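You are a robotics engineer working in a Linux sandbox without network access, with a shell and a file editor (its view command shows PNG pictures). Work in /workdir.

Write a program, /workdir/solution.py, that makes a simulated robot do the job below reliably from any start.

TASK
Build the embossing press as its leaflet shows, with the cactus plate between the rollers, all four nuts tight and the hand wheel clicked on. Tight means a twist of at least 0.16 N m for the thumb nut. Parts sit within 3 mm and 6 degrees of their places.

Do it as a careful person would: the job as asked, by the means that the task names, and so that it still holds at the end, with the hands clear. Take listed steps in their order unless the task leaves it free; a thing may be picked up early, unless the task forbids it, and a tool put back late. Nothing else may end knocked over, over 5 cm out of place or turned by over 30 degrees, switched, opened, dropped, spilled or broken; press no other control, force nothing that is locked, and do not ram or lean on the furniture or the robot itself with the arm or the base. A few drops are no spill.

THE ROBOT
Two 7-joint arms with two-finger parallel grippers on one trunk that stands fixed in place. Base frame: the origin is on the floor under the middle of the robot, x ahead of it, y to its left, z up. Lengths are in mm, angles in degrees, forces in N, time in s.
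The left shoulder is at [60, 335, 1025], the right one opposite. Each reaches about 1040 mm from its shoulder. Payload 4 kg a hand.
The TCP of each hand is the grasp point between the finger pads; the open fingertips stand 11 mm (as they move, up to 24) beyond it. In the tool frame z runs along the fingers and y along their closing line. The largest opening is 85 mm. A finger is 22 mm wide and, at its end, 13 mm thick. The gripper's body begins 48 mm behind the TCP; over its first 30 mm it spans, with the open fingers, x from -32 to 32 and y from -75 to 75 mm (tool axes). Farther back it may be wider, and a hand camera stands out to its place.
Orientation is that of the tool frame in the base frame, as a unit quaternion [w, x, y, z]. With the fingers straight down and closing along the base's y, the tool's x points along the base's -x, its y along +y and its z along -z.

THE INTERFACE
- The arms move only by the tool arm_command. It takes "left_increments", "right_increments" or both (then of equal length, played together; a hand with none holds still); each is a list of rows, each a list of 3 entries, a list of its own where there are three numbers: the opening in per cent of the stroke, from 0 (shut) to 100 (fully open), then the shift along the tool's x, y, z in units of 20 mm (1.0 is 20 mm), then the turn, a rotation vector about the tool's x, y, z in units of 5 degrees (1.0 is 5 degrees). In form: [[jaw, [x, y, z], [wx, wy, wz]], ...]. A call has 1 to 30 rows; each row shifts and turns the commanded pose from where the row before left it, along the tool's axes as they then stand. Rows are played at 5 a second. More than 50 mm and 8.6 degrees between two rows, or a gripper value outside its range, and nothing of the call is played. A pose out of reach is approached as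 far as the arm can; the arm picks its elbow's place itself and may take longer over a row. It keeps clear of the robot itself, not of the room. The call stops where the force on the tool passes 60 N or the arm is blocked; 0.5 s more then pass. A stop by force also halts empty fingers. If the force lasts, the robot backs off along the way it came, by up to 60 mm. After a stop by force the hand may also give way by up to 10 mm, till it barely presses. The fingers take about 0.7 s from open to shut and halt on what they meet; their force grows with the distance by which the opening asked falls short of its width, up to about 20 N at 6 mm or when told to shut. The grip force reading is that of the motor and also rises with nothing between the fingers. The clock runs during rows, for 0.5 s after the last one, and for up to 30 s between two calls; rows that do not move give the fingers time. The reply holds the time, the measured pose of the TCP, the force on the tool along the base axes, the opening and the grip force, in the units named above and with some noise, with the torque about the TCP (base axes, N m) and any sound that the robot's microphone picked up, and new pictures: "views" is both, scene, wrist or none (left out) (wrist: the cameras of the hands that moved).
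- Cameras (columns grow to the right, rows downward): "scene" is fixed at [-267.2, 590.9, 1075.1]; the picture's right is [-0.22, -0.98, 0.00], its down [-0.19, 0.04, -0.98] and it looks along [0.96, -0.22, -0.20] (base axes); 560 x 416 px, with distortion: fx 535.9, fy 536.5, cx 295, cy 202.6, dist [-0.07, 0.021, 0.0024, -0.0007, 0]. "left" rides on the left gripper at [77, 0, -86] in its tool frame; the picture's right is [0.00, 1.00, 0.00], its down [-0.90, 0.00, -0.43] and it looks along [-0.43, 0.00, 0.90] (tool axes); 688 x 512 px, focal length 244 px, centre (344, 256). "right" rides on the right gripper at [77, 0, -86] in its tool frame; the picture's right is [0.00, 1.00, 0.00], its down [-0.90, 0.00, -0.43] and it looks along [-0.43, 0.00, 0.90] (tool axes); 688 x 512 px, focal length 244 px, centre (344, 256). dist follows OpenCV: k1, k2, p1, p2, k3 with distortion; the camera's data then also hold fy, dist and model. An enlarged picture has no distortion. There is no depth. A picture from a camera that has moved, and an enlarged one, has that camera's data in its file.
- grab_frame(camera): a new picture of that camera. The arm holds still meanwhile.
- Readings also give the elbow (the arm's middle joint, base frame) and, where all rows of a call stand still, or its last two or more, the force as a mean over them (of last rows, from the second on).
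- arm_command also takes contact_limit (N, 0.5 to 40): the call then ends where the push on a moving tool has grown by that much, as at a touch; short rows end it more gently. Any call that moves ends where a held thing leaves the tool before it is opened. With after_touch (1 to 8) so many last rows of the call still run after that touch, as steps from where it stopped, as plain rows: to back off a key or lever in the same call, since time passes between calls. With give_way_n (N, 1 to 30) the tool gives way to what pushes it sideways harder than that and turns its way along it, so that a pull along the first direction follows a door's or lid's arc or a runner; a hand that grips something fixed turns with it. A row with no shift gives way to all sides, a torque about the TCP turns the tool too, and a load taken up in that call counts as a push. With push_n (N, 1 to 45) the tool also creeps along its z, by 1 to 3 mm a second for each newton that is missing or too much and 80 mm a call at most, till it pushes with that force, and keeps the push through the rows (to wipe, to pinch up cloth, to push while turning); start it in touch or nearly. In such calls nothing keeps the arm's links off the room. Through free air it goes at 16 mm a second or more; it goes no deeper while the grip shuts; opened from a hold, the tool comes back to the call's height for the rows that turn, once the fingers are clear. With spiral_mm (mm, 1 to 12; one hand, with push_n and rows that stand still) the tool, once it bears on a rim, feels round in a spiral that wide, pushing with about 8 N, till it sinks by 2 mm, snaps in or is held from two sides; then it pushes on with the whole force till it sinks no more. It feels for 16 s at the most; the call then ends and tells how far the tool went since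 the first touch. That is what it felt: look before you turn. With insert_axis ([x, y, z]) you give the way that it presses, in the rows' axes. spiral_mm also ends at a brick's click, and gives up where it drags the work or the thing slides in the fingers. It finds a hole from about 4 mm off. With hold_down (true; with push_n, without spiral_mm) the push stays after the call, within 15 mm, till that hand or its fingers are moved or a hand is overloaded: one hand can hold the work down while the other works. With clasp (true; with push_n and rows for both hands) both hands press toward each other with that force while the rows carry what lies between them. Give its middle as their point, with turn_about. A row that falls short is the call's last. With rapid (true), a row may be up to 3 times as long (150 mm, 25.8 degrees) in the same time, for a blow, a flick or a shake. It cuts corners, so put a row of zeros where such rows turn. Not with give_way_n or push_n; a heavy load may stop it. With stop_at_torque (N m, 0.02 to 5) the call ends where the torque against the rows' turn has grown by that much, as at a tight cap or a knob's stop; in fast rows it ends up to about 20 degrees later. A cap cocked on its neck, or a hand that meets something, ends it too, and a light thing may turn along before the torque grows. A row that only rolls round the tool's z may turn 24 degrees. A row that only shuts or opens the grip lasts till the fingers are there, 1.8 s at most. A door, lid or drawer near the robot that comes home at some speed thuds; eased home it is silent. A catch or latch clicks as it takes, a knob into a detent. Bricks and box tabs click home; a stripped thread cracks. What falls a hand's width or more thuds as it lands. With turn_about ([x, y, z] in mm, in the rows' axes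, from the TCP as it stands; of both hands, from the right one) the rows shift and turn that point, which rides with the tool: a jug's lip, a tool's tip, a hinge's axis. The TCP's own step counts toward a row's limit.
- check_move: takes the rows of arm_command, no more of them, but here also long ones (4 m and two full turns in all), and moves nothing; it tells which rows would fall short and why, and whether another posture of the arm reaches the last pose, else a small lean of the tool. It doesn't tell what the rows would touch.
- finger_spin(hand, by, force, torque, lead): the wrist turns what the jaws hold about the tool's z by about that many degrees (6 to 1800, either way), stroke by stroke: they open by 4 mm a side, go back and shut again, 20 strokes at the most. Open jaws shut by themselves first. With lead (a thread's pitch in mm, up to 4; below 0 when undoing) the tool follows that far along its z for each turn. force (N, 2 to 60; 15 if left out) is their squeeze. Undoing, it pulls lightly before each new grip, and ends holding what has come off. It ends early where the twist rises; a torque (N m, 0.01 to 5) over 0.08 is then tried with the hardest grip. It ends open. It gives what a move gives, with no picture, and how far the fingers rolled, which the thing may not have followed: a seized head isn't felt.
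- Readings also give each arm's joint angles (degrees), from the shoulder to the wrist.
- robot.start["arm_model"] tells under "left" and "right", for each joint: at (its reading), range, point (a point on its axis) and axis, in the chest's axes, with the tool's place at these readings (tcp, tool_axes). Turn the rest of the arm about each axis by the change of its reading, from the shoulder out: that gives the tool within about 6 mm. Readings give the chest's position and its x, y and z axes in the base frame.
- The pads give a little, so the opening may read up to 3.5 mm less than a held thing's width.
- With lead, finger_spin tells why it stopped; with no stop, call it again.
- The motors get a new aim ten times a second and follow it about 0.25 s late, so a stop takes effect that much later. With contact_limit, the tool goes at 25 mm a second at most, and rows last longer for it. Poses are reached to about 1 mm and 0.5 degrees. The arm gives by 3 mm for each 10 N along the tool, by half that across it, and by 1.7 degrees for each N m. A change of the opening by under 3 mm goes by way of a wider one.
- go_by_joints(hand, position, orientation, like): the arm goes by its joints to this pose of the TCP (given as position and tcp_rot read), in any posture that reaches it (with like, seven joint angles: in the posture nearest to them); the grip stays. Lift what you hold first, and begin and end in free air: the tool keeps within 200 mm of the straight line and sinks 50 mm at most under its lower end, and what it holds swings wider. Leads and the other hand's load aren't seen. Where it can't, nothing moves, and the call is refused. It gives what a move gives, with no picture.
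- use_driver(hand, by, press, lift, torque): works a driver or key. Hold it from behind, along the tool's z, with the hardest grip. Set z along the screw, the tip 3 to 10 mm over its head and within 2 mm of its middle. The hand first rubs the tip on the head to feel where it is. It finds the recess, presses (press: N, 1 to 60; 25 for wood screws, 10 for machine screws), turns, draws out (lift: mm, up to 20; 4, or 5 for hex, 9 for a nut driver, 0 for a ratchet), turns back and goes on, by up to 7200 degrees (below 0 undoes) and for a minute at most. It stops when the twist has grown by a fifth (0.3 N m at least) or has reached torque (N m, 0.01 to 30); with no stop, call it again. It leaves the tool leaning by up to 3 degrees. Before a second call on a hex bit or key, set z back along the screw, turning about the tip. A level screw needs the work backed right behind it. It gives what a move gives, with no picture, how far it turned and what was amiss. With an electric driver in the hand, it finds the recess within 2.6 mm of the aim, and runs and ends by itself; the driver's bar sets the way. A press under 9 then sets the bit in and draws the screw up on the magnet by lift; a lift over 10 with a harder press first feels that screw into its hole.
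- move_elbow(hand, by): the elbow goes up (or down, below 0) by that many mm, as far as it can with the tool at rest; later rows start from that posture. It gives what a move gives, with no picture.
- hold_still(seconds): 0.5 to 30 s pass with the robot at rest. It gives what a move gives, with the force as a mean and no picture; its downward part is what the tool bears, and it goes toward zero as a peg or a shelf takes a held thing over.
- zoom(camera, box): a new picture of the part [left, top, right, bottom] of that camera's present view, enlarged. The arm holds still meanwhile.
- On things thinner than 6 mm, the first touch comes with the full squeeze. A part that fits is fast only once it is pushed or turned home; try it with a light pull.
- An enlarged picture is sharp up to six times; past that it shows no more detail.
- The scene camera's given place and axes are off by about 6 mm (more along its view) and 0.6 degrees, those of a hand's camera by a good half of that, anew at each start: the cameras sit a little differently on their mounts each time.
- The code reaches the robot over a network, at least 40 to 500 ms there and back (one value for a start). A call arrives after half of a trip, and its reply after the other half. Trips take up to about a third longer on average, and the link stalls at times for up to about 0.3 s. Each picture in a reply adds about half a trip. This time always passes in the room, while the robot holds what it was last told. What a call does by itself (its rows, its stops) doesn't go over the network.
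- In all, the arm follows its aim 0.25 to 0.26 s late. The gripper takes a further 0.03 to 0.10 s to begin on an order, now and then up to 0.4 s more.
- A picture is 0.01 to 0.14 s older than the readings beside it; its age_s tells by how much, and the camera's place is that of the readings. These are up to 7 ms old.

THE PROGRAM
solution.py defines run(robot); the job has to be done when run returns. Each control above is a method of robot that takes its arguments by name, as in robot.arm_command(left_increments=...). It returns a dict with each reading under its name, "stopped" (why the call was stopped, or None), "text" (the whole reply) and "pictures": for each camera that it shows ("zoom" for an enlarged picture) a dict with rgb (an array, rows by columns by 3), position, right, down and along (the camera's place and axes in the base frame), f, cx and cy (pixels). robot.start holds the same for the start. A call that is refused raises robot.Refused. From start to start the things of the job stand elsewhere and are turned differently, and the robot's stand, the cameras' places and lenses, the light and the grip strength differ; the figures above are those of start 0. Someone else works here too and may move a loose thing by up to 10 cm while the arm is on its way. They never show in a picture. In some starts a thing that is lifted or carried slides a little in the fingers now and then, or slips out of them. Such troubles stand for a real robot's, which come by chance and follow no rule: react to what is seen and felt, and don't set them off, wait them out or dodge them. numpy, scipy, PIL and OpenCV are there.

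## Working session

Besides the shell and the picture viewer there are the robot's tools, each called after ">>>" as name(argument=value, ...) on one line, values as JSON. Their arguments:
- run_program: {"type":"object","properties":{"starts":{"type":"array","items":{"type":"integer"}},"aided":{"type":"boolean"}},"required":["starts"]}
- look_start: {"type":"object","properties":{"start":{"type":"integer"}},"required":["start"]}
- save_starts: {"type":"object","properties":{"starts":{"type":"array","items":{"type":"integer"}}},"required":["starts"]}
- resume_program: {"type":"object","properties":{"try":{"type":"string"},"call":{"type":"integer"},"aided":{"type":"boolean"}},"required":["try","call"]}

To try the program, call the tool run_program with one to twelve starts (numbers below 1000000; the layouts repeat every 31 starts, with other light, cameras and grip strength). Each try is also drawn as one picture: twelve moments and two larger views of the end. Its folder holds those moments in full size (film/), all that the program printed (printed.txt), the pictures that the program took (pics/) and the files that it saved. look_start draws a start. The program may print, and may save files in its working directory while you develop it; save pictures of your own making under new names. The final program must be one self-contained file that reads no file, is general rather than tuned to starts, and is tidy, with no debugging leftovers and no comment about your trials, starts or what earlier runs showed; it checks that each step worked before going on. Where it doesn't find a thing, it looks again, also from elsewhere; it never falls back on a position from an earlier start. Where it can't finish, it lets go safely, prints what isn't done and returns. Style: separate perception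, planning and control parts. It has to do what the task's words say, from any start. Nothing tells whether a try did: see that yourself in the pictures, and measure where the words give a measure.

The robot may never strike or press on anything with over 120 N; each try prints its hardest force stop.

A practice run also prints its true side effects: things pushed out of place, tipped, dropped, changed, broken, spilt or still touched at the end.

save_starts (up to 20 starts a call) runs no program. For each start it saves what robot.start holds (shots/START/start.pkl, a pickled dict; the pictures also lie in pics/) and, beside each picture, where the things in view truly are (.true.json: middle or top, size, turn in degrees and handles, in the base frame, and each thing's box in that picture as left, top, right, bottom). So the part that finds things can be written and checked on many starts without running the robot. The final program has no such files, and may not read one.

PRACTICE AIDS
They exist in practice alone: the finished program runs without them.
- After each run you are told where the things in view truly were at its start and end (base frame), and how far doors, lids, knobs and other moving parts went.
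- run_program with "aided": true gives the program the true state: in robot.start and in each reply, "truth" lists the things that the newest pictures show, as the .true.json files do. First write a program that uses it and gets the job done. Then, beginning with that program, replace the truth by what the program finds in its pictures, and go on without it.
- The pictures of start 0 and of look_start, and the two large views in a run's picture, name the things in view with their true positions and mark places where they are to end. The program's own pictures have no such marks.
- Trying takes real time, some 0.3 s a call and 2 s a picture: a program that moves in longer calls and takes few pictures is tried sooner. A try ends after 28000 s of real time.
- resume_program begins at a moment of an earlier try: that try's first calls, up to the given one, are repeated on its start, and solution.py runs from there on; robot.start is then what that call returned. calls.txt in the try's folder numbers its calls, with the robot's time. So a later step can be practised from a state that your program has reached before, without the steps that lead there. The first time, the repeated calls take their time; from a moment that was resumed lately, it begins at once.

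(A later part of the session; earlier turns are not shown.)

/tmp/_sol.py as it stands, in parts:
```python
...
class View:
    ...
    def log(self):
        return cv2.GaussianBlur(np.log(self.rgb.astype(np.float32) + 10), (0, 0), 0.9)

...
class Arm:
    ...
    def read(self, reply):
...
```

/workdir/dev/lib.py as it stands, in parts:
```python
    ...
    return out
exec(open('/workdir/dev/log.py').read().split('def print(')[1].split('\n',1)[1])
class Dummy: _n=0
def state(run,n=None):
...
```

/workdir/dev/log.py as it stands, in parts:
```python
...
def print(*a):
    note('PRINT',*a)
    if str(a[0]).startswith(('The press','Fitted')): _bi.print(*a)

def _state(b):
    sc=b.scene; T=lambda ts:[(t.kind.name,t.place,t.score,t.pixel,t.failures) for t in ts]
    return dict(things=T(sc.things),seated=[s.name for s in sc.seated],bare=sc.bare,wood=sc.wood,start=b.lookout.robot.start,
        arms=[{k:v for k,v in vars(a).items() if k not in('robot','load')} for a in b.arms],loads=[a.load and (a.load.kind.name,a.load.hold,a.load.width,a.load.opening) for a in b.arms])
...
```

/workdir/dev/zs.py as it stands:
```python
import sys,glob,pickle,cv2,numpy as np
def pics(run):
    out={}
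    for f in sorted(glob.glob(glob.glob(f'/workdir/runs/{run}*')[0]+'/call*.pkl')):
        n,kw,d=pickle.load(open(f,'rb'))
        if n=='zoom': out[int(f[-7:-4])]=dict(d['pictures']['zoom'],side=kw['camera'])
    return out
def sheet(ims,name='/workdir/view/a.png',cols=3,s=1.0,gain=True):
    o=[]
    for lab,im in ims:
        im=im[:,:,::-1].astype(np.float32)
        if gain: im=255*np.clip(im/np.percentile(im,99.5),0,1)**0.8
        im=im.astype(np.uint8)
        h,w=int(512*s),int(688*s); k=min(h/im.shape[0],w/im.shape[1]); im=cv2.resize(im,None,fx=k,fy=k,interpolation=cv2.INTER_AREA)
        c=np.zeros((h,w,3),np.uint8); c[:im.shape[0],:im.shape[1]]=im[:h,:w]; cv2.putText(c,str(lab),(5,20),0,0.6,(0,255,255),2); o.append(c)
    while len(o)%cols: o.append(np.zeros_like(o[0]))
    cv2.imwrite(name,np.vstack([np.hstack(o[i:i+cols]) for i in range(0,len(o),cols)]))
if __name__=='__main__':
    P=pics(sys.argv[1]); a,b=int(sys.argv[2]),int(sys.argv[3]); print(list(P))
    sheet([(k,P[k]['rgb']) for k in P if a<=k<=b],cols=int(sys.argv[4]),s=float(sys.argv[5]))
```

```bash
cd /workdir; cat src/70_job.py
```

```text
# ======================================================================================
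# Control: handling the parts
# ======================================================================================

class Handler:
    """Takes things up, carries them and lays them down."""

    def __init__(self, lookout):
        self.lookout, self.scene = lookout, lookout.scene

    def carry(self, arm, goal):
        if not arm.travel(goal, self.lookout.obstacles()):
            raise Trouble(f"the {arm.side} arm finds no clear way")

    def reach(self, thing, transfer):
        """Brings the open fingers round a thing, by a last look from just over it. Gives its pose in the tool's axes."""
        arm, stance, kind = transfer.arm, transfer.take, thing.kind
        self.lookout.engage(arm)
        self.carry(arm, stance.tool @ shift(z=-APPROACH))
        seen = self.scene.recheck(thing, arm.zoom(around(thing, 15)))
        note("hover", show(seen.place), seen.support, seen.count, difference(seen.place, thing.place))
        if seen.support < 0.55 * thing.score:
            raise Trouble(f"the {kind.name} is no longer where it was")
        planned = kind.nearest(seen.place, thing.place) @ inverse(thing.place) @ stance.tool
        spare = height_over_bench(planned, hand_boxes(transfer.width)) - BENCH_GAP
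        tool = moved(planned, -spare * Z) if spare < 1 else planned
        arm.opening, arm.way_out = stance.opening, tool @ shift(z=-APPROACH)
        arm.play([arm.way_out] * 2 + [arm.way_out @ shift(z=8)])
        if not arm.move(tool, 4, contact_limit=6) and (inverse(arm.measured) @ tool)[2, 3] > 2.5:
            raise Trouble(f"the fingers met something on their way to the {kind.name}")
        return inverse(tool) @ planned @ transfer.hold

    def take(self, thing, transfer):
        arm, kind = transfer.arm, thing.kind
        hold = self.reach(thing, transfer)
        arm.set_fingers(0)
        arm.load = Load(kind, hold, transfer.width, transfer.leave.opening)
        if not arm.holding:
            arm.load = None
            arm.set_fingers(transfer.take.opening)
            raise Trouble(f"the fingers didn't close on the {kind.name}")
        self.scene.things.remove(thing)
        arm.way_out = moved(arm.aim, transfer.lift)
        if not arm.move(arm.way_out, 6):
            raise Trouble(f"the {kind.name} didn't come up")
        arm.way_out = None
        self.check_hold(arm, JUST_TAKEN)

    def check_hold(self, arm, slack, points=np.zeros((0, 3))):
        """Finds how the held thing sits in the hand, by a view that also takes in the points. Gives the view."""
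        load = arm.load
        if not arm.holding:
            raise Trouble(f"the {load.kind.name} has left the hand")
        view = arm.zoom(np.vstack([around(Thing(load.kind, arm.aim @ load.hold), 12), points]))
        tool = view.pose @ inverse(arm.mount)
        found = find_in_hand(load.kind.shape, tool, load.hold, view, slack, self.scene.solids())
        note("in hand", show(inverse(tool @ load.hold) @ found.place), found.support, found.count)
        if found.support < 0.35 and found.count > 20:
            raise Trouble(f"the {load.kind.name} doesn't sit in the hand as it should")
        load.hold = inverse(tool) @ load.kind.nearest(found.place, tool @ load.hold)
        return view

    def let_go(self, arm):
        opening, arm.load = arm.load.opening, None
        arm.set_fingers(opening)
        arm.way_out = arm.aim @ shift(z=-APPROACH)
        self.withdraw(arm)

    def withdraw(self, arm):
        """Takes the hand back the way it came in."""
        way_out, arm.way_out = arm.way_out, None
        if way_out is not None:
            arm.move(way_out, 8)
        if not arm.load and arm.opening < FULL_GAP:
            arm.set_fingers(FULL_GAP)

    def lay(self, arm, place):
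        """Lays the held thing down at a place on the bench."""
        kind = arm.load.kind
        self.carry(arm, moved(place, LIFT * Z) @ inverse(arm.load.hold))
        self.check_hold(arm, CARRIED)
        arm.way_out, tool = arm.aim, place @ inverse(arm.load.hold)
        near, beyond = moved(tool, 5 * Z), moved(tool, -3 * Z)
        arm.play(interpolate(arm.aim, near, 5) + interpolate(near, beyond, 1.5), contact_limit=3)
        if not arm.holding or (arm.measured - tool)[2, 3] > 8:
            raise Trouble(f"the {kind.name} didn't come down on the bench")
        self.scene.things.append(Thing(kind, moved(place, -kind.lowest(place) * Z), Scene.GOOD, 1.0))
        self.let_go(arm)

    def relay(self, thing, transfer):
        """Moves a thing to another place on the bench."""
        note("STAGING", thing.kind.name, transfer.arm.side, show(inverse(transfer.hold)), show(transfer.take.tool), show(transfer.leave.tool), transfer.take.opening, transfer.cost)
        self.take(thing, transfer)
        self.lay(transfer.arm, transfer.place)


# ======================================================================================
# Control: fitting a part into the press
# ======================================================================================

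NUT_PITCH = 1.0
NUT_TORQUE = 0.3
NUT_THREAD = 5.5
WHEEL_PUSH = 25


class Fitter:
    """Takes a step's part up, brings it home and makes it fast."""

    def __init__(self, handler):
        self.handler, self.scene = handler, handler.scene

    def align(self, arm, step, seat):
        """Brings the held part in line with its seat, by pictures that show both it and the frame."""
        load, goal = arm.load, moved(seat, -step.standoff * step.way)
        for _ in range(3):
            view = self.handler.check_hold(arm, CARRIED, PRESS_TOP)
            offset = self.scene.press_offset(view, [(step.kind.shape, arm.aim @ load.hold)])
            arm.aim = between(arm.aim, inverse(offset) @ arm.aim, 0.9)
            distance, degrees = difference(arm.aim @ load.hold, goal)
            if not arm.move(goal @ inverse(load.hold), 5, contact_limit=6):
                raise Trouble(f"the {step.kind.name} met something before its seat")
            if distance < 3.5 and degrees < 2.5:
                return

    @staticmethod
    def to_go(arm, step):
        """How far the held part is from its seat, along its way in."""
        return (step.seat - arm.measured @ arm.load.hold)[:3, 3] @ step.way

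    def insert(self, arm, step, seat):
        """Moves the aligned part in till it bears on something, and feels for the way in if that is too early."""
        home, poses = seat @ inverse(arm.load.hold), [arm.aim]
        for distance, stride in ((step.entry + 2, 5), (max(step.entry - 5, 3), 2), (3, 5), (-2.5, 1.5)):
            if distance < (home - poses[-1])[:3, 3] @ step.way:
                poses += interpolate(poses[-1], moved(home, -distance * step.way), stride)
        arm.play(poses[1:], contact_limit=6)
        note("inserted", self.to_go(arm, step), show(inverse(home) @ arm.measured), arm.force)
        if self.to_go(arm, step) > {NUT: NUT_THREAD + 1.5, WHEEL: 9}.get(step.kind, 2.5) and arm.holding:
            arm.push(step.way, 10, spiral=4)
            note("spiralled", self.to_go(arm, step), show(inverse(home) @ arm.measured), arm.force)

    def is_home(self, arm, step):
        self.handler.check_hold(arm, CARRIED, PRESS_TOP)
        note("to go", self.to_go(arm, step))
        return self.to_go(arm, step) < 3

    def screw_on(self, arm, step):
        """Runs a nut down its stud till it twice takes the torque. False if it is still in the hand, off its thread."""
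        if not self.is_home(arm, replace(step, seat=moved(step.seat, NUT_THREAD * Z))):
            return False
        rolled, stops = 0, 0
        for _ in range(8):
            rolled += arm.spin(by=1800, force=15, torque=NUT_TORQUE, lead=NUT_PITCH)
            stops = stops + 1 if "twist" in arm.stopped else 0
            note("spun", rolled, self.to_go(arm, step))
            if stops == 2:
                break
        if stops == 2 and rolled > 180 * NUT_THREAD / NUT_PITCH:
            return True
        arm.spin(by=-min(rolled + 360, 1800), force=15, lead=-NUT_PITCH)
        arm.set_fingers(0)
        return False

    def click_on(self, arm, step):
        """Pushes the wheel home, and tries with a light pull whether it has caught."""
        if not arm.holding or self.to_go(arm, step) > 11:
            return False
        arm.push(step.way, WHEEL_PUSH, rows=14)
        note("pushed", self.to_go(arm, step), arm.heard)
        clicked = "click" in arm.heard
        caught = not arm.move(moved(arm.aim, -6 * step.way), 0.6, contact_limit=3)
        note("pulled", self.to_go(arm, step), caught, clicked)
        arm.push(step.way, 8, rows=6)
        return caught and self.is_home(arm, step)

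    def install(self, step, thing, transfer):
        """Takes a part up, puts it in its seat and lets go; tells whether a look from there shows it seated."""
        arm, handler = transfer.arm, self.handler
        finish = {NUT: self.screw_on, WHEEL: self.click_on}.get(step.kind, self.is_home)
        note("TRANSFER", arm.side, show(inverse(transfer.hold)), show(transfer.take.tool), show(transfer.leave.tool), transfer.lift, transfer.take.opening, transfer.leave.opening, transfer.cost)
        handler.take(thing, transfer)
        handler.carry(arm, moved(transfer.place, -step.standoff * step.way) @ inverse(arm.load.hold))
        for _ in range(3):
            self.align(arm, step, transfer.place)
            arm.way_out = arm.aim
            self.insert(arm, step, transfer.place)
            if finish(arm, step):
                handler.let_go(arm)
                self.scene.seated[step] = part = Thing(step.kind, step.seat)
                return self.scene.shows_seated(step, arm.zoom(np.vstack([around(part, 5), PRESS_TOP])))
            handler.withdraw(arm)
        raise Trouble(f"the {step.kind.name} doesn't go in")


# ======================================================================================
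# Control: the job
# ======================================================================================

class Builder:
    """Works through the leaflet's steps, and sorts out what goes wrong on the way."""

    ATTEMPTS = 12

    def __init__(self, robot):
        self.lookout = Lookout(robot)
        self.scene, self.arms = self.lookout.scene, self.lookout.arms
        self.planner = Planner(self.scene, self.arms)
        self.handler = Handler(self.lookout)
        self.fitter = Fitter(self.handler)
        self.unconfirmed = set()

    def audit(self, steps):
        """Checks that the steps' parts are in their seats. One that is found lying elsewhere is to be fitted again."""
        self.unconfirmed -= set(steps)
        for step in self.lookout.missing_from_press(steps):
            part = self.scene.seated.pop(step)
            note("DOUBT", step.name)
            stray = self.lookout.hunt(step.kind, part.position)
            stray = stray and self.lookout.inspect(stray)
            if not stray or stray.score < Scene.GOOD or stray.is_at(step.seat, 4, 7):
                self.scene.things = [thing for thing in self.scene.things if thing is not stray]
                self.scene.seated[step] = part
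                self.unconfirmed |= set() if stray and stray.is_at(step.seat, 4, 7) else {step}

    def free_hand(self, arm):
        """Ends a move that went wrong: what is still held is laid down, and what has dropped is looked for."""
        load, point = arm.load, arm.measured[:3, 3]
        if load and not arm.holding:
            arm.load, arm.opening = None, load.opening
        self.handler.withdraw(arm)
        if arm.load:
            stance = self.planner.put_down(arm)
            if stance is None:
                raise Trouble(f"there is no place to lay the {load.kind.name}")
            load.opening = stance.opening
            self.handler.lay(arm, stance.tool @ load.hold)
        elif load:
            self.lookout.hunt(load.kind, point)
            if length(point[:2]) < 220:
                self.audit(list(self.scene.seated))

    def make_room(self, thing, others):
        """Moves the first of the other things that can be moved out of a thing's way; tells whether one could."""
        for other in others:
            other = other in self.scene.things and self.lookout.inspect(other)
            transfer = other and self.planner.aside(other, thing)
            if transfer:
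                self.handler.relay(other, transfer)
                return True
        return False

    def attempt(self, step):
        """Does the next thing that brings a step nearer."""
        kind = step.kind
        if not self.scene.all(kind) and not self.lookout.hunt(kind, self.arms[0].aim[:3, 3]):
            raise Trouble(f"no {kind.name} can be found")
        wanted = self.planner.choose(kind)
        point = wanted.position.copy()
        thing = self.lookout.inspect(wanted)
        if thing is None:
            self.lookout.hunt(kind, point)
            return
        thing.failures += 1
        hindrance = self.planner.hindrance(thing)
        if hindrance and thing.failures < 5 and self.make_room(thing, [hindrance]) or thing not in self.scene.things:
            return
        transfer, to_seat = self.planner.toward_seat(step, thing)
        if to_seat:
            if not self.fitter.install(step, thing, transfer):
                self.audit([step])
        elif transfer:
            self.handler.relay(thing, transfer)
        elif not self.make_room(thing, self.planner.neighbours(thing)):
            raise Trouble(f"the {kind.name} can't be taken hold of")

    def open_steps(self):
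        return [step for step in STEPS if step not in self.scene.seated]

    def work(self):
        """Goes on till every part is seated or a step has used up its attempts."""
        attempts = collections.Counter()
        while self.open_steps() and attempts[step := self.open_steps()[0]] < self.ATTEMPTS:
            attempts[step] += 1
            note("STEP", step.name, dump(self))
            try:
                for arm in self.arms:
                    self.free_hand(arm)
                if step is self.open_steps()[0]:
                    self.attempt(step)
                if not self.open_steps():
                    self.audit(STEPS)
            except Trouble as trouble:
                print(f"{step.name}: {trouble}")

    def stand_down(self):
        """Empties the hands and takes them away from the bench."""
        for action, arm in itertools.product((self.free_hand, self.free_hand, self.lookout.park), self.arms):
            try:
                action(arm)
            except Trouble as trouble:
                print(trouble)

    def build(self):
        try:
            self.lookout.find_press()
            self.lookout.survey()
        except Trouble as trouble:
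            print(trouble)
        else:
            self.work()
            self.stand_down()

    def report(self):
        for step in STEPS:
            if step not in self.scene.seated:
                print(f"Not done: {step.name}")
            elif step in self.unconfirmed:
                print(f"Fitted, but not seen in its seat: {step.name}")
        if not self.open_steps() and not self.unconfirmed:
            print("The press is built.")


def run(robot):
    builder = Builder(robot)
    builder.build()
    builder.report()
```

```bash
cd /workdir; python3 - <<'E'
s=open('dev/lib.py').read()
s=s.replace("""exec(open('/workdir/dev/log.py').read().split('def print(')[1].split('\\n',1)[1])""","""exec('def _state('+open('/workdir/dev/log.py').read().split('def _state(')[1])""")
open('dev/lib.py','w').write(s)
E
cat src/40_planning.py src/50_grips.py
```

```text
# ======================================================================================
# Planning: reach, clearance and paths
# ======================================================================================

UPPER_ARM, FOREARM, HAND = 421.0, 314.4, 309.5
JOINT_RADIUS = 62.0
LIFT = 30.0
WALLS = np.array([[-1, 0, 0, BENCH_RIGHT - 4], [0, -1, 0, BENCH_BACK - 4]])


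def links(shoulder, joints):
    """The poses of the elbow, the wrist and the tool at these joint angles."""
    azimuth, lean, swivel, flex, twist, bend, roll = joints
    elbow = shoulder @ turn(Z, azimuth) @ turn(Y, lean) @ turn(Z, swivel) @ shift(z=UPPER_ARM)
    wrist = elbow @ turn(Y, flex) @ shift(z=FOREARM) @ turn(Z, twist)
    return elbow, wrist, wrist @ turn(Y, bend) @ shift(z=HAND) @ turn(Z, 180 + roll)


class Posture:
    """How an arm stands, elbow up, with its tool at a pose or at each of a stack of poses.

    spare tells how far it is from its nearest limit; below 0 the pose is out of reach.
    """

    def __init__(self, shoulder, tool):
        tool = inverse(shoulder) @ tool
        fingers = tool[..., :3, 2]
        wrist = tool[..., :3, 3] - HAND * fingers
        stretch, azimuth = np.linalg.norm(wrist, axis=-1), heading(wrist)
        along = (UPPER_ARM ** 2 - FOREARM ** 2 + stretch ** 2) / (2 * stretch)
        lean = angle(wrist, Z) - np.degrees(np.arccos(np.minimum(along / UPPER_ARM, 1)))
        elbow = UPPER_ARM * (np.sin(np.radians(lean))[..., None] * level(azimuth) + np.cos(np.radians(lean))[..., None] * Z)
        forearm, sideways = unit(wrist - elbow), level(azimuth + 90)
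        twist = arctan(dot(fingers, sideways), dot(fingers, np.cross(sideways, forearm)))
        bend = angle(forearm, fingers)
        self.roll = -arctan(dot(forearm, tool[..., :3, 1]), dot(forearm, tool[..., :3, 0]))
        self.joints = np.stack([azimuth, lean, 0 * lean, angle(elbow, forearm), twist, bend, self.roll], -1)
        self.spare = np.min([(722 - stretch) / 2, (stretch - 290) / 2, 111 - bend, bend - 20, 125 - abs(twist),
                             163 - abs(self.roll), 120 - abs(azimuth)], 0)


class Obstacles:
    """What a hand has to keep clear of: the walls, and things given by points on their surfaces."""

    def __init__(self, clouds):
        points = np.vstack([np.zeros((0, 3)), *clouds])
        self.points = points[points[:, 2].argsort()]
        self.heights = self.points[:, 2].copy()

    def near(self, point, radius, above=-np.inf):
        return Obstacles([self.points[(np.linalg.norm(self.points - point, axis=1) < radius) & (self.heights > above)]])

    def clearance(self, tool, boxes, limit):
        """The least distance, up to a limit, from boxes given in the tool's axes to a thing or a wall."""
        places, halves = (np.array(column) for column in zip(*boxes))
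        centres, axes = places[:, :3, 3], places[:, :3, :3]
        planes = np.vstack([WALLS, (0, 0, 1, 0)]) @ tool
        gaps = (planes[:, 3] + centres @ planes[:, :3].T - (abs(planes[:, :3] @ axes) * halves[:, None]).sum(2)).min(0)
        extents = (abs(axes) * halves[:, None]).sum(2) + limit
        local = apply(inverse(tool), self.points[self.heights.searchsorted(gaps[-1] - limit):])
        for k, (low, high) in enumerate(zip((centres - extents).min(0), (centres + extents).max(0))):
            local = local[(local[:, k] > low) & (local[:, k] < high)]
        box, point = np.nonzero((abs(local - centres[:, None]) < extents[:, None]).all(2))
        beyond = abs(np.einsum("ij,ijk->ik", local[point] - centres[box], axes[box])) - halves[box]
        distances = np.linalg.norm(np.maximum(beyond, 0), axis=1) + np.minimum(beyond.max(1), 0)
        return float(min(gaps[:-1].min(), distances.min(initial=limit)))


def height_over_bench(tool, boxes):
    """How far the lowest of the boxes is above the bench, for a tool pose or a stack of them."""
    up = tool[..., 2, :3]
    return tool[..., 2, 3] + np.min([up @ place[:3, 3] - abs(up @ place[:3, :3]) @ half for place, half in boxes], 0)


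def wall_room(shoulder, joints):
    """The least distance from the elbow and the wrist to a wall."""
    return min((WALLS @ link[:, 3]).min() for link in links(shoulder, joints)[:2]) - JOINT_RADIUS


def held_box(kind, hold):
    """A box round a thing in the hand; hold is the thing's pose in the tool's axes."""
    low, high = kind.shape.corners.min(0), kind.shape.corners.max(0)
    return hold @ pose((low + high) / 2), (high - low) / 2


def lift_for(thing, obstacles):
    """The straight move that lifts a thing clear: upward, and aslant where something overhangs it."""
    def room(way):
        box = [held_box(thing.kind, np.eye(4))]
        return min(above.clearance(moved(thing.place, share * way), box, 4.0) for share in np.linspace(0.25, 1, 7))

    above = obstacles.near(thing.position, thing.kind.radius + 60, thing.position[2] + 3)
    ways = [LIFT * Z] + [LIFT * Z + aside * level(a) for aside in (7, 14, 24) for a in range(0, 360, 45)]
    return max(ways, key=lambda way: room(way) - 0.06 * length(way[:2]))


@dataclass
class Stop:
    """A pose of the tool on a route, with the arm's joint angles there."""
    tool: np.ndarray
    joints: np.ndarray


class Routes:
    """Clear ways for an arm to a goal, the lowest first, as lists of poses for moves by the joints.

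    Near an end that has less room than the margin, so much room is enough.
    """

    MARGIN = 12.0
    OPEN_AIR = np.array([0, -70, 200])

    def __init__(self, arm, goal, obstacles):
        self.shoulder, self.boxes, self.obstacles = arm.shoulder, arm.boxes, obstacles
        self.ends = Stop(arm.aim, arm.joints), Stop(goal, Posture(arm.shoulder, goal).joints)
        self.needs = [self.room(end) - 1.5 for end in self.ends]

    def __iter__(self):
        for tight, tools in itertools.product((80, np.inf), self.plain()):
            stops = [self.stop(tool) for tool in tools if min(difference(tool, end.tool)[0] for end in self.ends) > 5]
            way = [self.ends[0], *stops, self.ends[1]]
            if all(stops) and all(self.passable(*leg, tight) for leg in itertools.pairwise(way)):
                yield [stop.tool for stop in way[1:]]
        way = self.explored()
        if way:
            yield [stop.tool for stop in self.shortened(way)[1:]]

    def stop(self, tool):
        posture = Posture(self.shoulder, tool)
        return Stop(tool, posture.joints) if posture.spare > -2 else None

    def room(self, stop):
        return min(self.obstacles.clearance(stop.tool, self.boxes, self.MARGIN + 3),
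                   height_over_bench(stop.tool, self.boxes), wall_room(self.shoulder, stop.joints))

    def passable(self, a, b, tight=np.inf):
        """Whether the joints can swing evenly from one stop to the other. The ends are tight within a distance."""
        errors = [stop.tool[:3, 3] - links(self.shoulder, stop.joints)[2][:3, 3] for stop in (a, b)]
        count = int(max(abs(b.joints - a.joints).max() / 6, difference(a.tool, b.tool)[0] / 14)) + 2
        for share in sorted(np.arange(1, count + 1) / count, key=lambda share: round(share * count) % 4):
            joints = a.joints + share * (b.joints - a.joints)
            tool = moved(links(self.shoulder, joints)[2], errors[0] + share * (errors[1] - errors[0]))
            needs = [need for end, need in zip(self.ends, self.needs) if length((tool - end.tool)[:3, 3]) < tight]
            sinks = tool[2, 3] < min(a.tool[2, 3], b.tool[2, 3]) - 45
            if sinks or self.room(Stop(tool, joints)) < min([self.MARGIN, *needs]):
                return False
        return True

    def lifted(self, tool, height):
        """The pose raised to a height, and drawn in as far as the arm's reach needs."""
        tool = moved(tool, max(0.0, height - tool[2, 3]) * Z)
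        inward = unit((self.shoulder - tool)[:3, 3] * [1, 1, 0])
        return moved(tool, 2.2 * max(0.0, 1 - Posture(self.shoulder, tool).spare) * inward)

    def plain(self):
        """Yields the poses between the ends of the plain ways: straight, lifted, and along the bench's front."""
        start, goal = (end.tool for end in self.ends)
        yield []
        for height in min(start[2, 3], goal[2, 3]) + np.array([25, 50, 85, 130, 190, 260]):
            first, last = self.lifted(start, height), self.lifted(goal, height)
            yield from ([first], [last], [first, last])
            out, back = (pose((np.clip(tool[0, 3], -260, 120), -40, height), tool[:3, :3]) for tool in (start, goal))
            for middle in ([out], [back], [out, back]):
                yield from (middle, [first, *middle, last])

    def explored(self):
        """A way made of short steps that grow at random from both ends toward open air till two meet, or None."""
        random = np.random.default_rng(0)
        trees = [[[end]] for end in self.ends]
        for side in (0, 1) * 200:
            own, other = trees[side], trees[1 - side][-1]
            way = own[-1 - int(len(own) * random.random() ** 4)]
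            tool = way[-1].tool
            step = 25 * unit(self.OPEN_AIR - tool[:3, 3]) + random.normal(0, 20, 3)
            stop = self.stop(pose(tool[:3, 3] + step, rotation(random.normal(0, 6, 3)) @ tool[:3, :3]))
            if stop and self.passable(way[-1], stop):
                own.append([*way, stop])
                if self.passable(stop, other[-1]):
                    return other + own[-1][::-1] if side else own[-1] + other[::-1]
        return None

    def shortened(self, way):
        if len(way) < 3:
            return way
        farthest = next((k for k in range(len(way) - 1, 1, -1) if self.passable(way[0], way[k], 250)), 1)
        return way[:1] + self.shortened(way[farthest:])


@functools.cache
def glances():
    """Directions from a camera to its target, each with tool axes that show the target above the fingers."""
    sights = [-Z] + [rotation(slant * level(a)) @ -Z for slant in (12, 24, 36, 48) for a in range(0, 360, 30)]
    turns = [CAMERA[:3, :3] @ rotation(bearing * Y) @ rotation(elevation * X)
             for elevation, bearing in ((28, 0), (20, 0), (12, 0), (15, 30), (15, -30))]
    found = [(sight, pointing(sight, level(azimuth + 7)) @ rotation(90 * Z) @ camera.T)
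             for sight in sights for azimuth in range(0, 360, 20) for camera in turns]
    return tuple(np.array(column) for column in zip(*found))


def viewpoints(arm, points, distance, obstacles, hidden, earlier=(), wish=None):
    """Yields tool poses from which the hand's camera sees the points, the most fitting first.

    hidden tells what share of the points things hide from an eye. The camera keeps away from the
    lines of sight of the earlier eyes. wish adds a cost for tool poses and their postures.
    """
    target = points.mean(0)
    sights, axes = glances()
    tools = pose(target - distance * sights - axes @ CAMERA[:3, 3], axes)
    cameras, posture = tools @ CAMERA, Posture(arm.shoulder, tools)
    right, down, depth = np.moveaxis((points - cameras[:, None, :3, 3]) @ cameras[:, :3, :3], 2, 0)
    lost = ((down > 0.09 * depth) | (down < -depth) | (abs(right) > 1.35 * depth)).mean(1)
    cost = (200 * lost + 0.6 * angle(sights, -Z) + 0.3 * angle(axes[:, :, 2], -Z) + 2 * np.maximum(0, 12 - posture.spare)
            + abs(posture.joints - arm.joints).max(1) / 5 + (wish(tools, posture) if wish else 0))
    for eye in earlier:
        cost += 3 * np.maximum(0, 32 - angle(sights, unit(target - eye)))
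    distinct, which = np.unique(sights, axis=0, return_inverse=True)
    cost += 150 * np.array([hidden(points, target - distance * sight) for sight in distinct])[which.ravel()]
    boxes = hand_boxes(FULL_GAP)
    usable = np.nonzero((posture.spare > 2) & (height_over_bench(tools, boxes) > 35))[0]
    for k in usable[cost[usable].argsort()][:600]:
        if wall_room(arm.shoulder, posture.joints[k]) > 20 and obstacles.clearance(tools[k], boxes, 20) >= 20:
            yield tools[k]


def parking_poses(arm):
    """Poses that keep an idle arm out of the other's way, the most fitting first."""
    rated = []
    for azimuth in range(-70, 41, 10):
        direction = level(azimuth * arm.outward)
        tool = arm.shoulder @ pose(310 * direction + 60 * Z, pointing(-Z, direction))
        rated.append((-Obstacles([]).clearance(tool, hand_boxes(FULL_GAP), 110) - 0.2 * azimuth, azimuth, tool))
    return [tool for _, _, tool in sorted(rated)]


# ======================================================================================
# Planning: grips and transfers
# ======================================================================================

APPROACH = 42.0
BENCH_GAP = 0.5
FIRM_AREA = 55


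@dataclass
class Grips:
    """All grips on a kind of thing: the tool's pose in the thing's axes, the width held, a cost, and
    whether the pads cover enough of it to push it home."""
    tools: np.ndarray
    widths: np.ndarray
    costs: np.ndarray
    firm: np.ndarray


def approaches(kind, pinch):
    """Yields the distinct ways to come at a pair of faces, as the tool's axes at a point between them."""
    axis, met = np.eye(3)[pinch.axis], set()
    half_turns = [same for same in kind.symmetries if np.allclose(same @ same, np.eye(4))
                  and np.allclose(abs(same), np.eye(4))]
    for degrees, sign, offset in itertools.product(np.arange(0, 360, 7.5), SIGNS, pinch.offsets):
        fingers = rotation(degrees * axis) @ np.roll(axis, 1)
        way = pose(offset, np.array([np.cross(sign * axis, fingers), sign * axis, fingers]).T)
        key = min(tuple((same @ way).round(3).flat) for same in half_turns)
        if key not in met:
            met.add(key)
            yield way


@functools.cache
def grips_on(kind):
    """A grip costs more the less of the faces the pads cover and the farther they are from the middle."""
    found = []
    for pinch in kind.pinches:
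        face = np.array(list(itertools.product(*[np.arange(low + 0.5, high) if high > low else [0.0]
                                                 for low, high in pinch.spans])))
        ample = min(len(face), 22 * min(high - low for low, high in pinch.spans if high > low), 330)
        for way in approaches(kind, pinch):
            across, _, along = apply(inverse(way), face).T
            body = apply(inverse(way), kind.shape.cloud)
            deepest = body[abs(body[:, 0]) < 34, 2].min() + fingertip(pinch.width) + 44
            for bite in np.arange(pinch.least_bite, min(deepest, 12.5)):
                pad = (abs(across) < 11) & (along < bite) & (along > bite - 36)
                if pad.sum() >= 16 and (pad & (abs(across) < 9) & (along < bite - 1.5)).sum() >= 8:
                    firm = pad.sum() >= min(FIRM_AREA, 0.6 * ample)
                    cost = (12 * max(0, np.log(ample / pad.sum())) + 0.5 * abs(face[pad].mean(0) @ way[:3, 0])
                            + 0.05 * abs(bite - 5) + 15 * (pinch is not kind.pinches[0]) + 15 * (not firm))
                    found.append((way @ shift(z=bite - fingertip(pinch.width)), pinch.width, cost, firm))
    return Grips(*(np.array(column) for column in zip(*found)))


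def clear_of_bench(tools, widths):
    """For a stack of tool poses, whether the hand stays above the bench while it holds these widths and lets go."""
    clear = np.zeros(len(tools), bool)
    for width in set(widths):
        own = widths == width
        for boxes, gap in ((hand_boxes(width)[:10], BENCH_GAP), (hand_boxes(width)[10:], 8),
                           (hand_boxes(min(width + 9, FULL_GAP))[:10], BENCH_GAP)):
            own[own] = height_over_bench(tools[own], boxes) > gap
        clear |= own
    return clear


@dataclass
class Stance:
    """A hand at a thing: the tool's pose, the opening with which it comes or goes, and a cost."""
    tool: np.ndarray
    opening: float
    cost: float


class Stances:
    """For each grip on a thing at a place, how well an arm can stand there with it.

    The hand takes the thing up from there along the way out, or leaves it there after bringing it in.
    A thing that lies askew to the place, to be turned by the shutting fingers, is given as points.
    """

    def __init__(self, arm, kind, place, obstacles, way_out=LIFT * Z, allowed=True, grips=None, spinning=False, askew=None):
        self.arm, self.grips, self.way_out = arm, grips or grips_on(kind), way_out
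        self.spinning, self.askew = spinning, askew is not None and Obstacles([askew])
        self.places = kind.squared(place) @ kind.symmetries
        self.obstacles = obstacles.near(place[:3, 3], 330)
        self.known = {}
        downward = -self.grips.tools[:, :3, 2] @ self.places[:, 2, :3].T
        grips, places = np.nonzero((downward > (0.998 if spinning else 0.42)) & np.reshape(allowed, (-1, 1)))
        tools = self.places[places] @ self.grips.tools[grips]
        clear = clear_of_bench(tools, self.grips.widths[grips])
        tools, grips, places = tools[clear], grips[clear], places[clear]
        self.above_bench = np.isin(np.arange(len(downward)), grips)
        posture = Posture(arm.shoulder, tools)
        spare = np.minimum(posture.spare, Posture(arm.shoulder, pose(tools[:, :3, 3] + way_out, tools[:, :3, :3])).spare)
        cost = (0.5 * angle(tools[:, :3, 2], -Z) + 1.5 * np.maximum(0, 8 - spare)
                + abs(posture.roll) / (6 if spinning else 40))
        self.costs = np.full(downward.shape, np.inf)
        self.costs[grips, places] = np.where(spare > 0, cost, np.inf)
        self.least = self.costs.min(1)

    def room(self, tool, width, opening, limit):
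        """The least clearance of the hand at the thing, on its way out with it and on its way without."""
        checks = [(tool, opening), (tool, width)]
        checks += [(tool @ shift(z=-APPROACH * share), opening) for share in (0.3, 0.65, 1)]
        checks += [(moved(tool, self.way_out * share), width) for share in (0.3, 0.65, 1)]
        checks += [(tool @ turn(Z, a), opening) for a in range(30, 360, 30) if self.spinning]
        for place, gap in checks:
            limit = self.obstacles.clearance(place, hand_boxes(gap), limit)
            if limit < 1:
                break
        return limit

    def stance(self, tool, width, cost):
        """The stance at a tool pose with the opening that serves best, or None if the hand has no room."""
        found = []
        for spare, penalty in ((16, 4), (28, 4)) if self.askew else ((9, 4), (16, 0)):
            opening = min(width + spare, FULL_GAP)
            if self.askew and self.askew.clearance(tool, hand_boxes(opening), 3) < 3:
                continue
            room = self.room(tool, width, opening, 5.0)
            if room < 1 or wall_room(self.arm.shoulder, Posture(self.arm.shoulder, tool).joints) < 15:
                break
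            found.append(Stance(tool, opening, cost + penalty + 3 * (5 - room)))
        return cheapest(found)

    def best(self, grip):
        """The best clear stance with one of the grips, or None."""
        if grip not in self.known:
            found = None
            for k in self.costs[grip].argsort()[:14]:
                if self.costs[grip, k] < (found.cost if found else np.inf):
                    tool = self.places[k] @ self.grips.tools[grip]
                    found = cheapest([found, self.stance(tool, self.grips.widths[grip], self.costs[grip, k])])
            self.known[grip] = found
        return self.known[grip]

    def usable(self, allowed, most=80):
        """Which of the allowed grips have a clear stance, as far as the cheapest ones go."""
        usable, costs = np.zeros(len(self.least), bool), np.where(allowed, self.grips.costs + self.least, np.inf)
        for grip in costs.argsort()[:1500]:
            if usable.sum() == most or np.isinf(costs[grip]):
                break
            usable[grip] = self.best(grip) is not None
        return usable


def cheapest(options):
    return min(filter(None, options), key=lambda option: option.cost, default=None)


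@dataclass
class Transfer:
    """How an arm takes a thing from one place to another. hold is the thing's pose in the tool's axes."""
    arm: object
    hold: np.ndarray
    width: float
    take: Stance
    lift: np.ndarray
    leave: Stance
    firm: bool
    cost: float

    @property
    def place(self):
        return self.leave.tool @ self.hold


def plan_transfer(takes, leaves, bound=np.inf):
    """The best transfer by a grip that serves at both places and costs less than the bound, or None."""
    grips, best = takes.grips, None
    least = grips.costs + takes.least + leaves.least
    for tried, grip in enumerate(least.argsort()[:900]):
        if least[grip] >= bound - 2 or best and tried > 120:
            break
        take = takes.best(grip)
        leave = take and leaves.best(grip)
        if leave and grips.costs[grip] + take.cost + leave.cost < bound:
            bound = grips.costs[grip] + take.cost + leave.cost
            best = Transfer(takes.arm, inverse(grips.tools[grip]), grips.widths[grip], take, takes.way_out, leave,
                            grips.firm[grip], bound)
    return best


@dataclass
class Load:
    """A thing in the hand: its pose in the tool's axes, the width held and the opening that frees it."""
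    kind: Kind
    hold: np.ndarray
    width: float
    opening: float

    @property
    def grips(self):
        return Grips(inverse(self.hold)[None], np.array([self.width]), np.zeros(1), np.ones(1, bool))


def places_on(spot, kind, up):
    """Poses in which a thing lies on a spot with one of its axes up."""
    for degrees in range(0, 360, 360 if kind.round_axis is not None and kind.round_axis @ up else 30):
        axes = rotation(degrees * Z) @ upright(up)
        yield pose(spot - kind.lowest(pose(axes=axes)) * Z, axes)


class Planner:
    """Chooses which thing is to be moved next for a step, and how. The first of the arms builds the press."""

    # Where the fingers would meet the bench before the thing does, it is let go so far above it.
    CLEARANCES = (0, 4, 9)
    SKEWS = (15, -15, 30, -30)

    def __init__(self, scene, arms):
        self.scene, self.arms = scene, arms

    def obstacles(self, without=()):
        return Obstacles(self.scene.clouds(without))

    def choose(self, kind):
        """The loose thing of a kind that is to be tried first."""
        return min(self.scene.all(kind), key=lambda thing: (
            1000 * thing.failures + self.arms[0].distance(thing.position) - 300 * thing.score))

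    def hindrance(self, thing):
        """The topmost of the loose parts that lie on a thing, or else one that lies on the press, or None."""
        others = self.scene.loose_parts(but=thing)
        above = [other for other in others if other.lies_on(thing)]
        above = above or [other for other in others if (abs(other.position[:2]) < (90, 55)).all() and other.score > Scene.GOOD]
        return max(above, key=lambda other: other.position[2], default=None)

    def neighbours(self, thing):
        """The loose parts that may be in the way of a hand at the thing, the nearest first."""
        def gap(other):
            return np.linalg.norm(other.cloud - thing.position, axis=1).min() - thing.kind.radius

        return sorted((other for other in self.scene.loose_parts(but=thing) if gap(other) < 25), key=gap)

    def spots(self, thing, away_from=None):
        """Free spots for a thing, the handiest first."""
        def cost(spot):
            point, room = spot
            main, other = (arm.distance(point) for arm in self.arms)
            crowding = 5 * max(0, 150 - length(point - away_from.position)) if away_from else 0
            return (2 * max(0, thing.kind.radius + 30 - room) + max(0, main - 660) + 0.3 * max(0, other - 800)
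                    + 0.05 * length(point - thing.position) + crowding)

        spots = self.scene.free_spots(min(thing.kind.radius, 45) + 4, [thing])
        return [point for point, _ in sorted(spots, key=cost)[:6]]

    def takes(self, thing, skew=0):
        """Each arm's stances at a thing. With a skew, the fingers turn it by so much as they shut."""
        obstacles, lift = self.obstacles([thing]), lift_for(thing, Obstacles(self.scene.solid_clouds([thing])))
        place = pose(thing.position, rotation(skew * Z) @ thing.place[:3, :3])
        return [Stances(arm, thing.kind, place, obstacles, lift, askew=thing.cloud if skew else None) for arm in self.arms]

    def seats(self, step, thing):
        """The stances in which a step's part can be brought home."""
        grips, spinning = grips_on(step.kind), step.kind is NUT
        allowed = grips.widths == step.kind.pinches[0].width
        if spinning:
            allowed &= abs(grips.tools[:, :2, 3]).max(1) < 2
        return Stances(self.arms[0], step.kind, step.seat, self.obstacles([thing]), -step.standoff * step.way, allowed,
                       spinning=spinning)

    def staging(self, thing, takes, seats=None, away_from=None):
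        """A transfer that lays a thing on a free spot, or None.

        Given stances at its seat, it is laid so that it can go on from there with a firm grip. Failing
        that, it is laid the right way up, or else on a side.
        """
        kind, obstacles, spots = thing.kind, self.obstacles([thing]), self.spots(thing, away_from)
        sides = dict.fromkeys(tuple(up) for up, _ in kind.rests)
        goals = [(Z, seats)] * bool(seats) + [(np.array(up), None) for up in sides]
        for (up, onward), clearance in itertools.product(goals, self.CLEARANCES):
            resting = next(places_on(clearance * Z, kind, up))
            fitting = Stances(self.arms[0], kind, resting, Obstacles([])).above_bench
            usable = [(take, grips) for take in takes for grips in [take.usable(fitting)] if grips.any()]
            onward_grips = onward and usable and onward.usable(fitting & onward.grips.firm)
            for spot in spots:
                best = None
                for (take, grips), place in itertools.product(usable, places_on(spot + clearance * Z, kind, up)):
                    leaves = Stances(take.arm, kind, place, obstacles, allowed=grips)
                    transfer = plan_transfer(take, leaves, best.cost if best else np.inf)
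                    if transfer and onward:
                        retakes = Stances(onward.arm, kind, moved(place, -clearance * Z), obstacles, allowed=onward_grips)
                        then = plan_transfer(retakes, onward)
                        transfer = then and replace(transfer, cost=transfer.cost + then.cost / 2)
                    if transfer:
                        best = cheapest([best, replace(transfer, cost=transfer.cost + 20 * (take.arm is not self.arms[0]))])
                if best:
                    return best
        return None

    def aside(self, thing, away_from):
        """A transfer that takes a thing out of another's way, or None."""
        transfers = (self.staging(thing, self.takes(thing, skew), away_from=away_from) for skew in (0, *self.SKEWS))
        return next(filter(None, transfers), None)

    def toward_seat(self, step, thing):
        """A transfer of a step's part and whether it ends in the seat, rather than on the bench; or None and False."""
        takes, seats = self.takes(thing), self.seats(step, thing)
        direct = plan_transfer(takes[0], seats)
        staging = None if direct and direct.firm else self.staging(thing, takes, seats)
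        if direct and not staging:
            return direct, True
        for skew in self.SKEWS:
            staging = staging or self.staging(thing, self.takes(thing, skew), seats)
        return staging, False

    def put_down(self, arm):
        """A stance in which an arm can lay what it holds on a free spot, or None."""
        load, obstacles = arm.load, self.obstacles()
        spots = self.spots(Thing(load.kind, arm.aim @ load.hold))
        for (up, _), clearance, spot in itertools.product(load.kind.rests, self.CLEARANCES, spots):
            stance = cheapest(Stances(arm, load.kind, place, obstacles, grips=load.grips).best(0)
                              for place in places_on(spot + clearance * Z, load.kind, up))
            if stance:
                return stance
        return None
```

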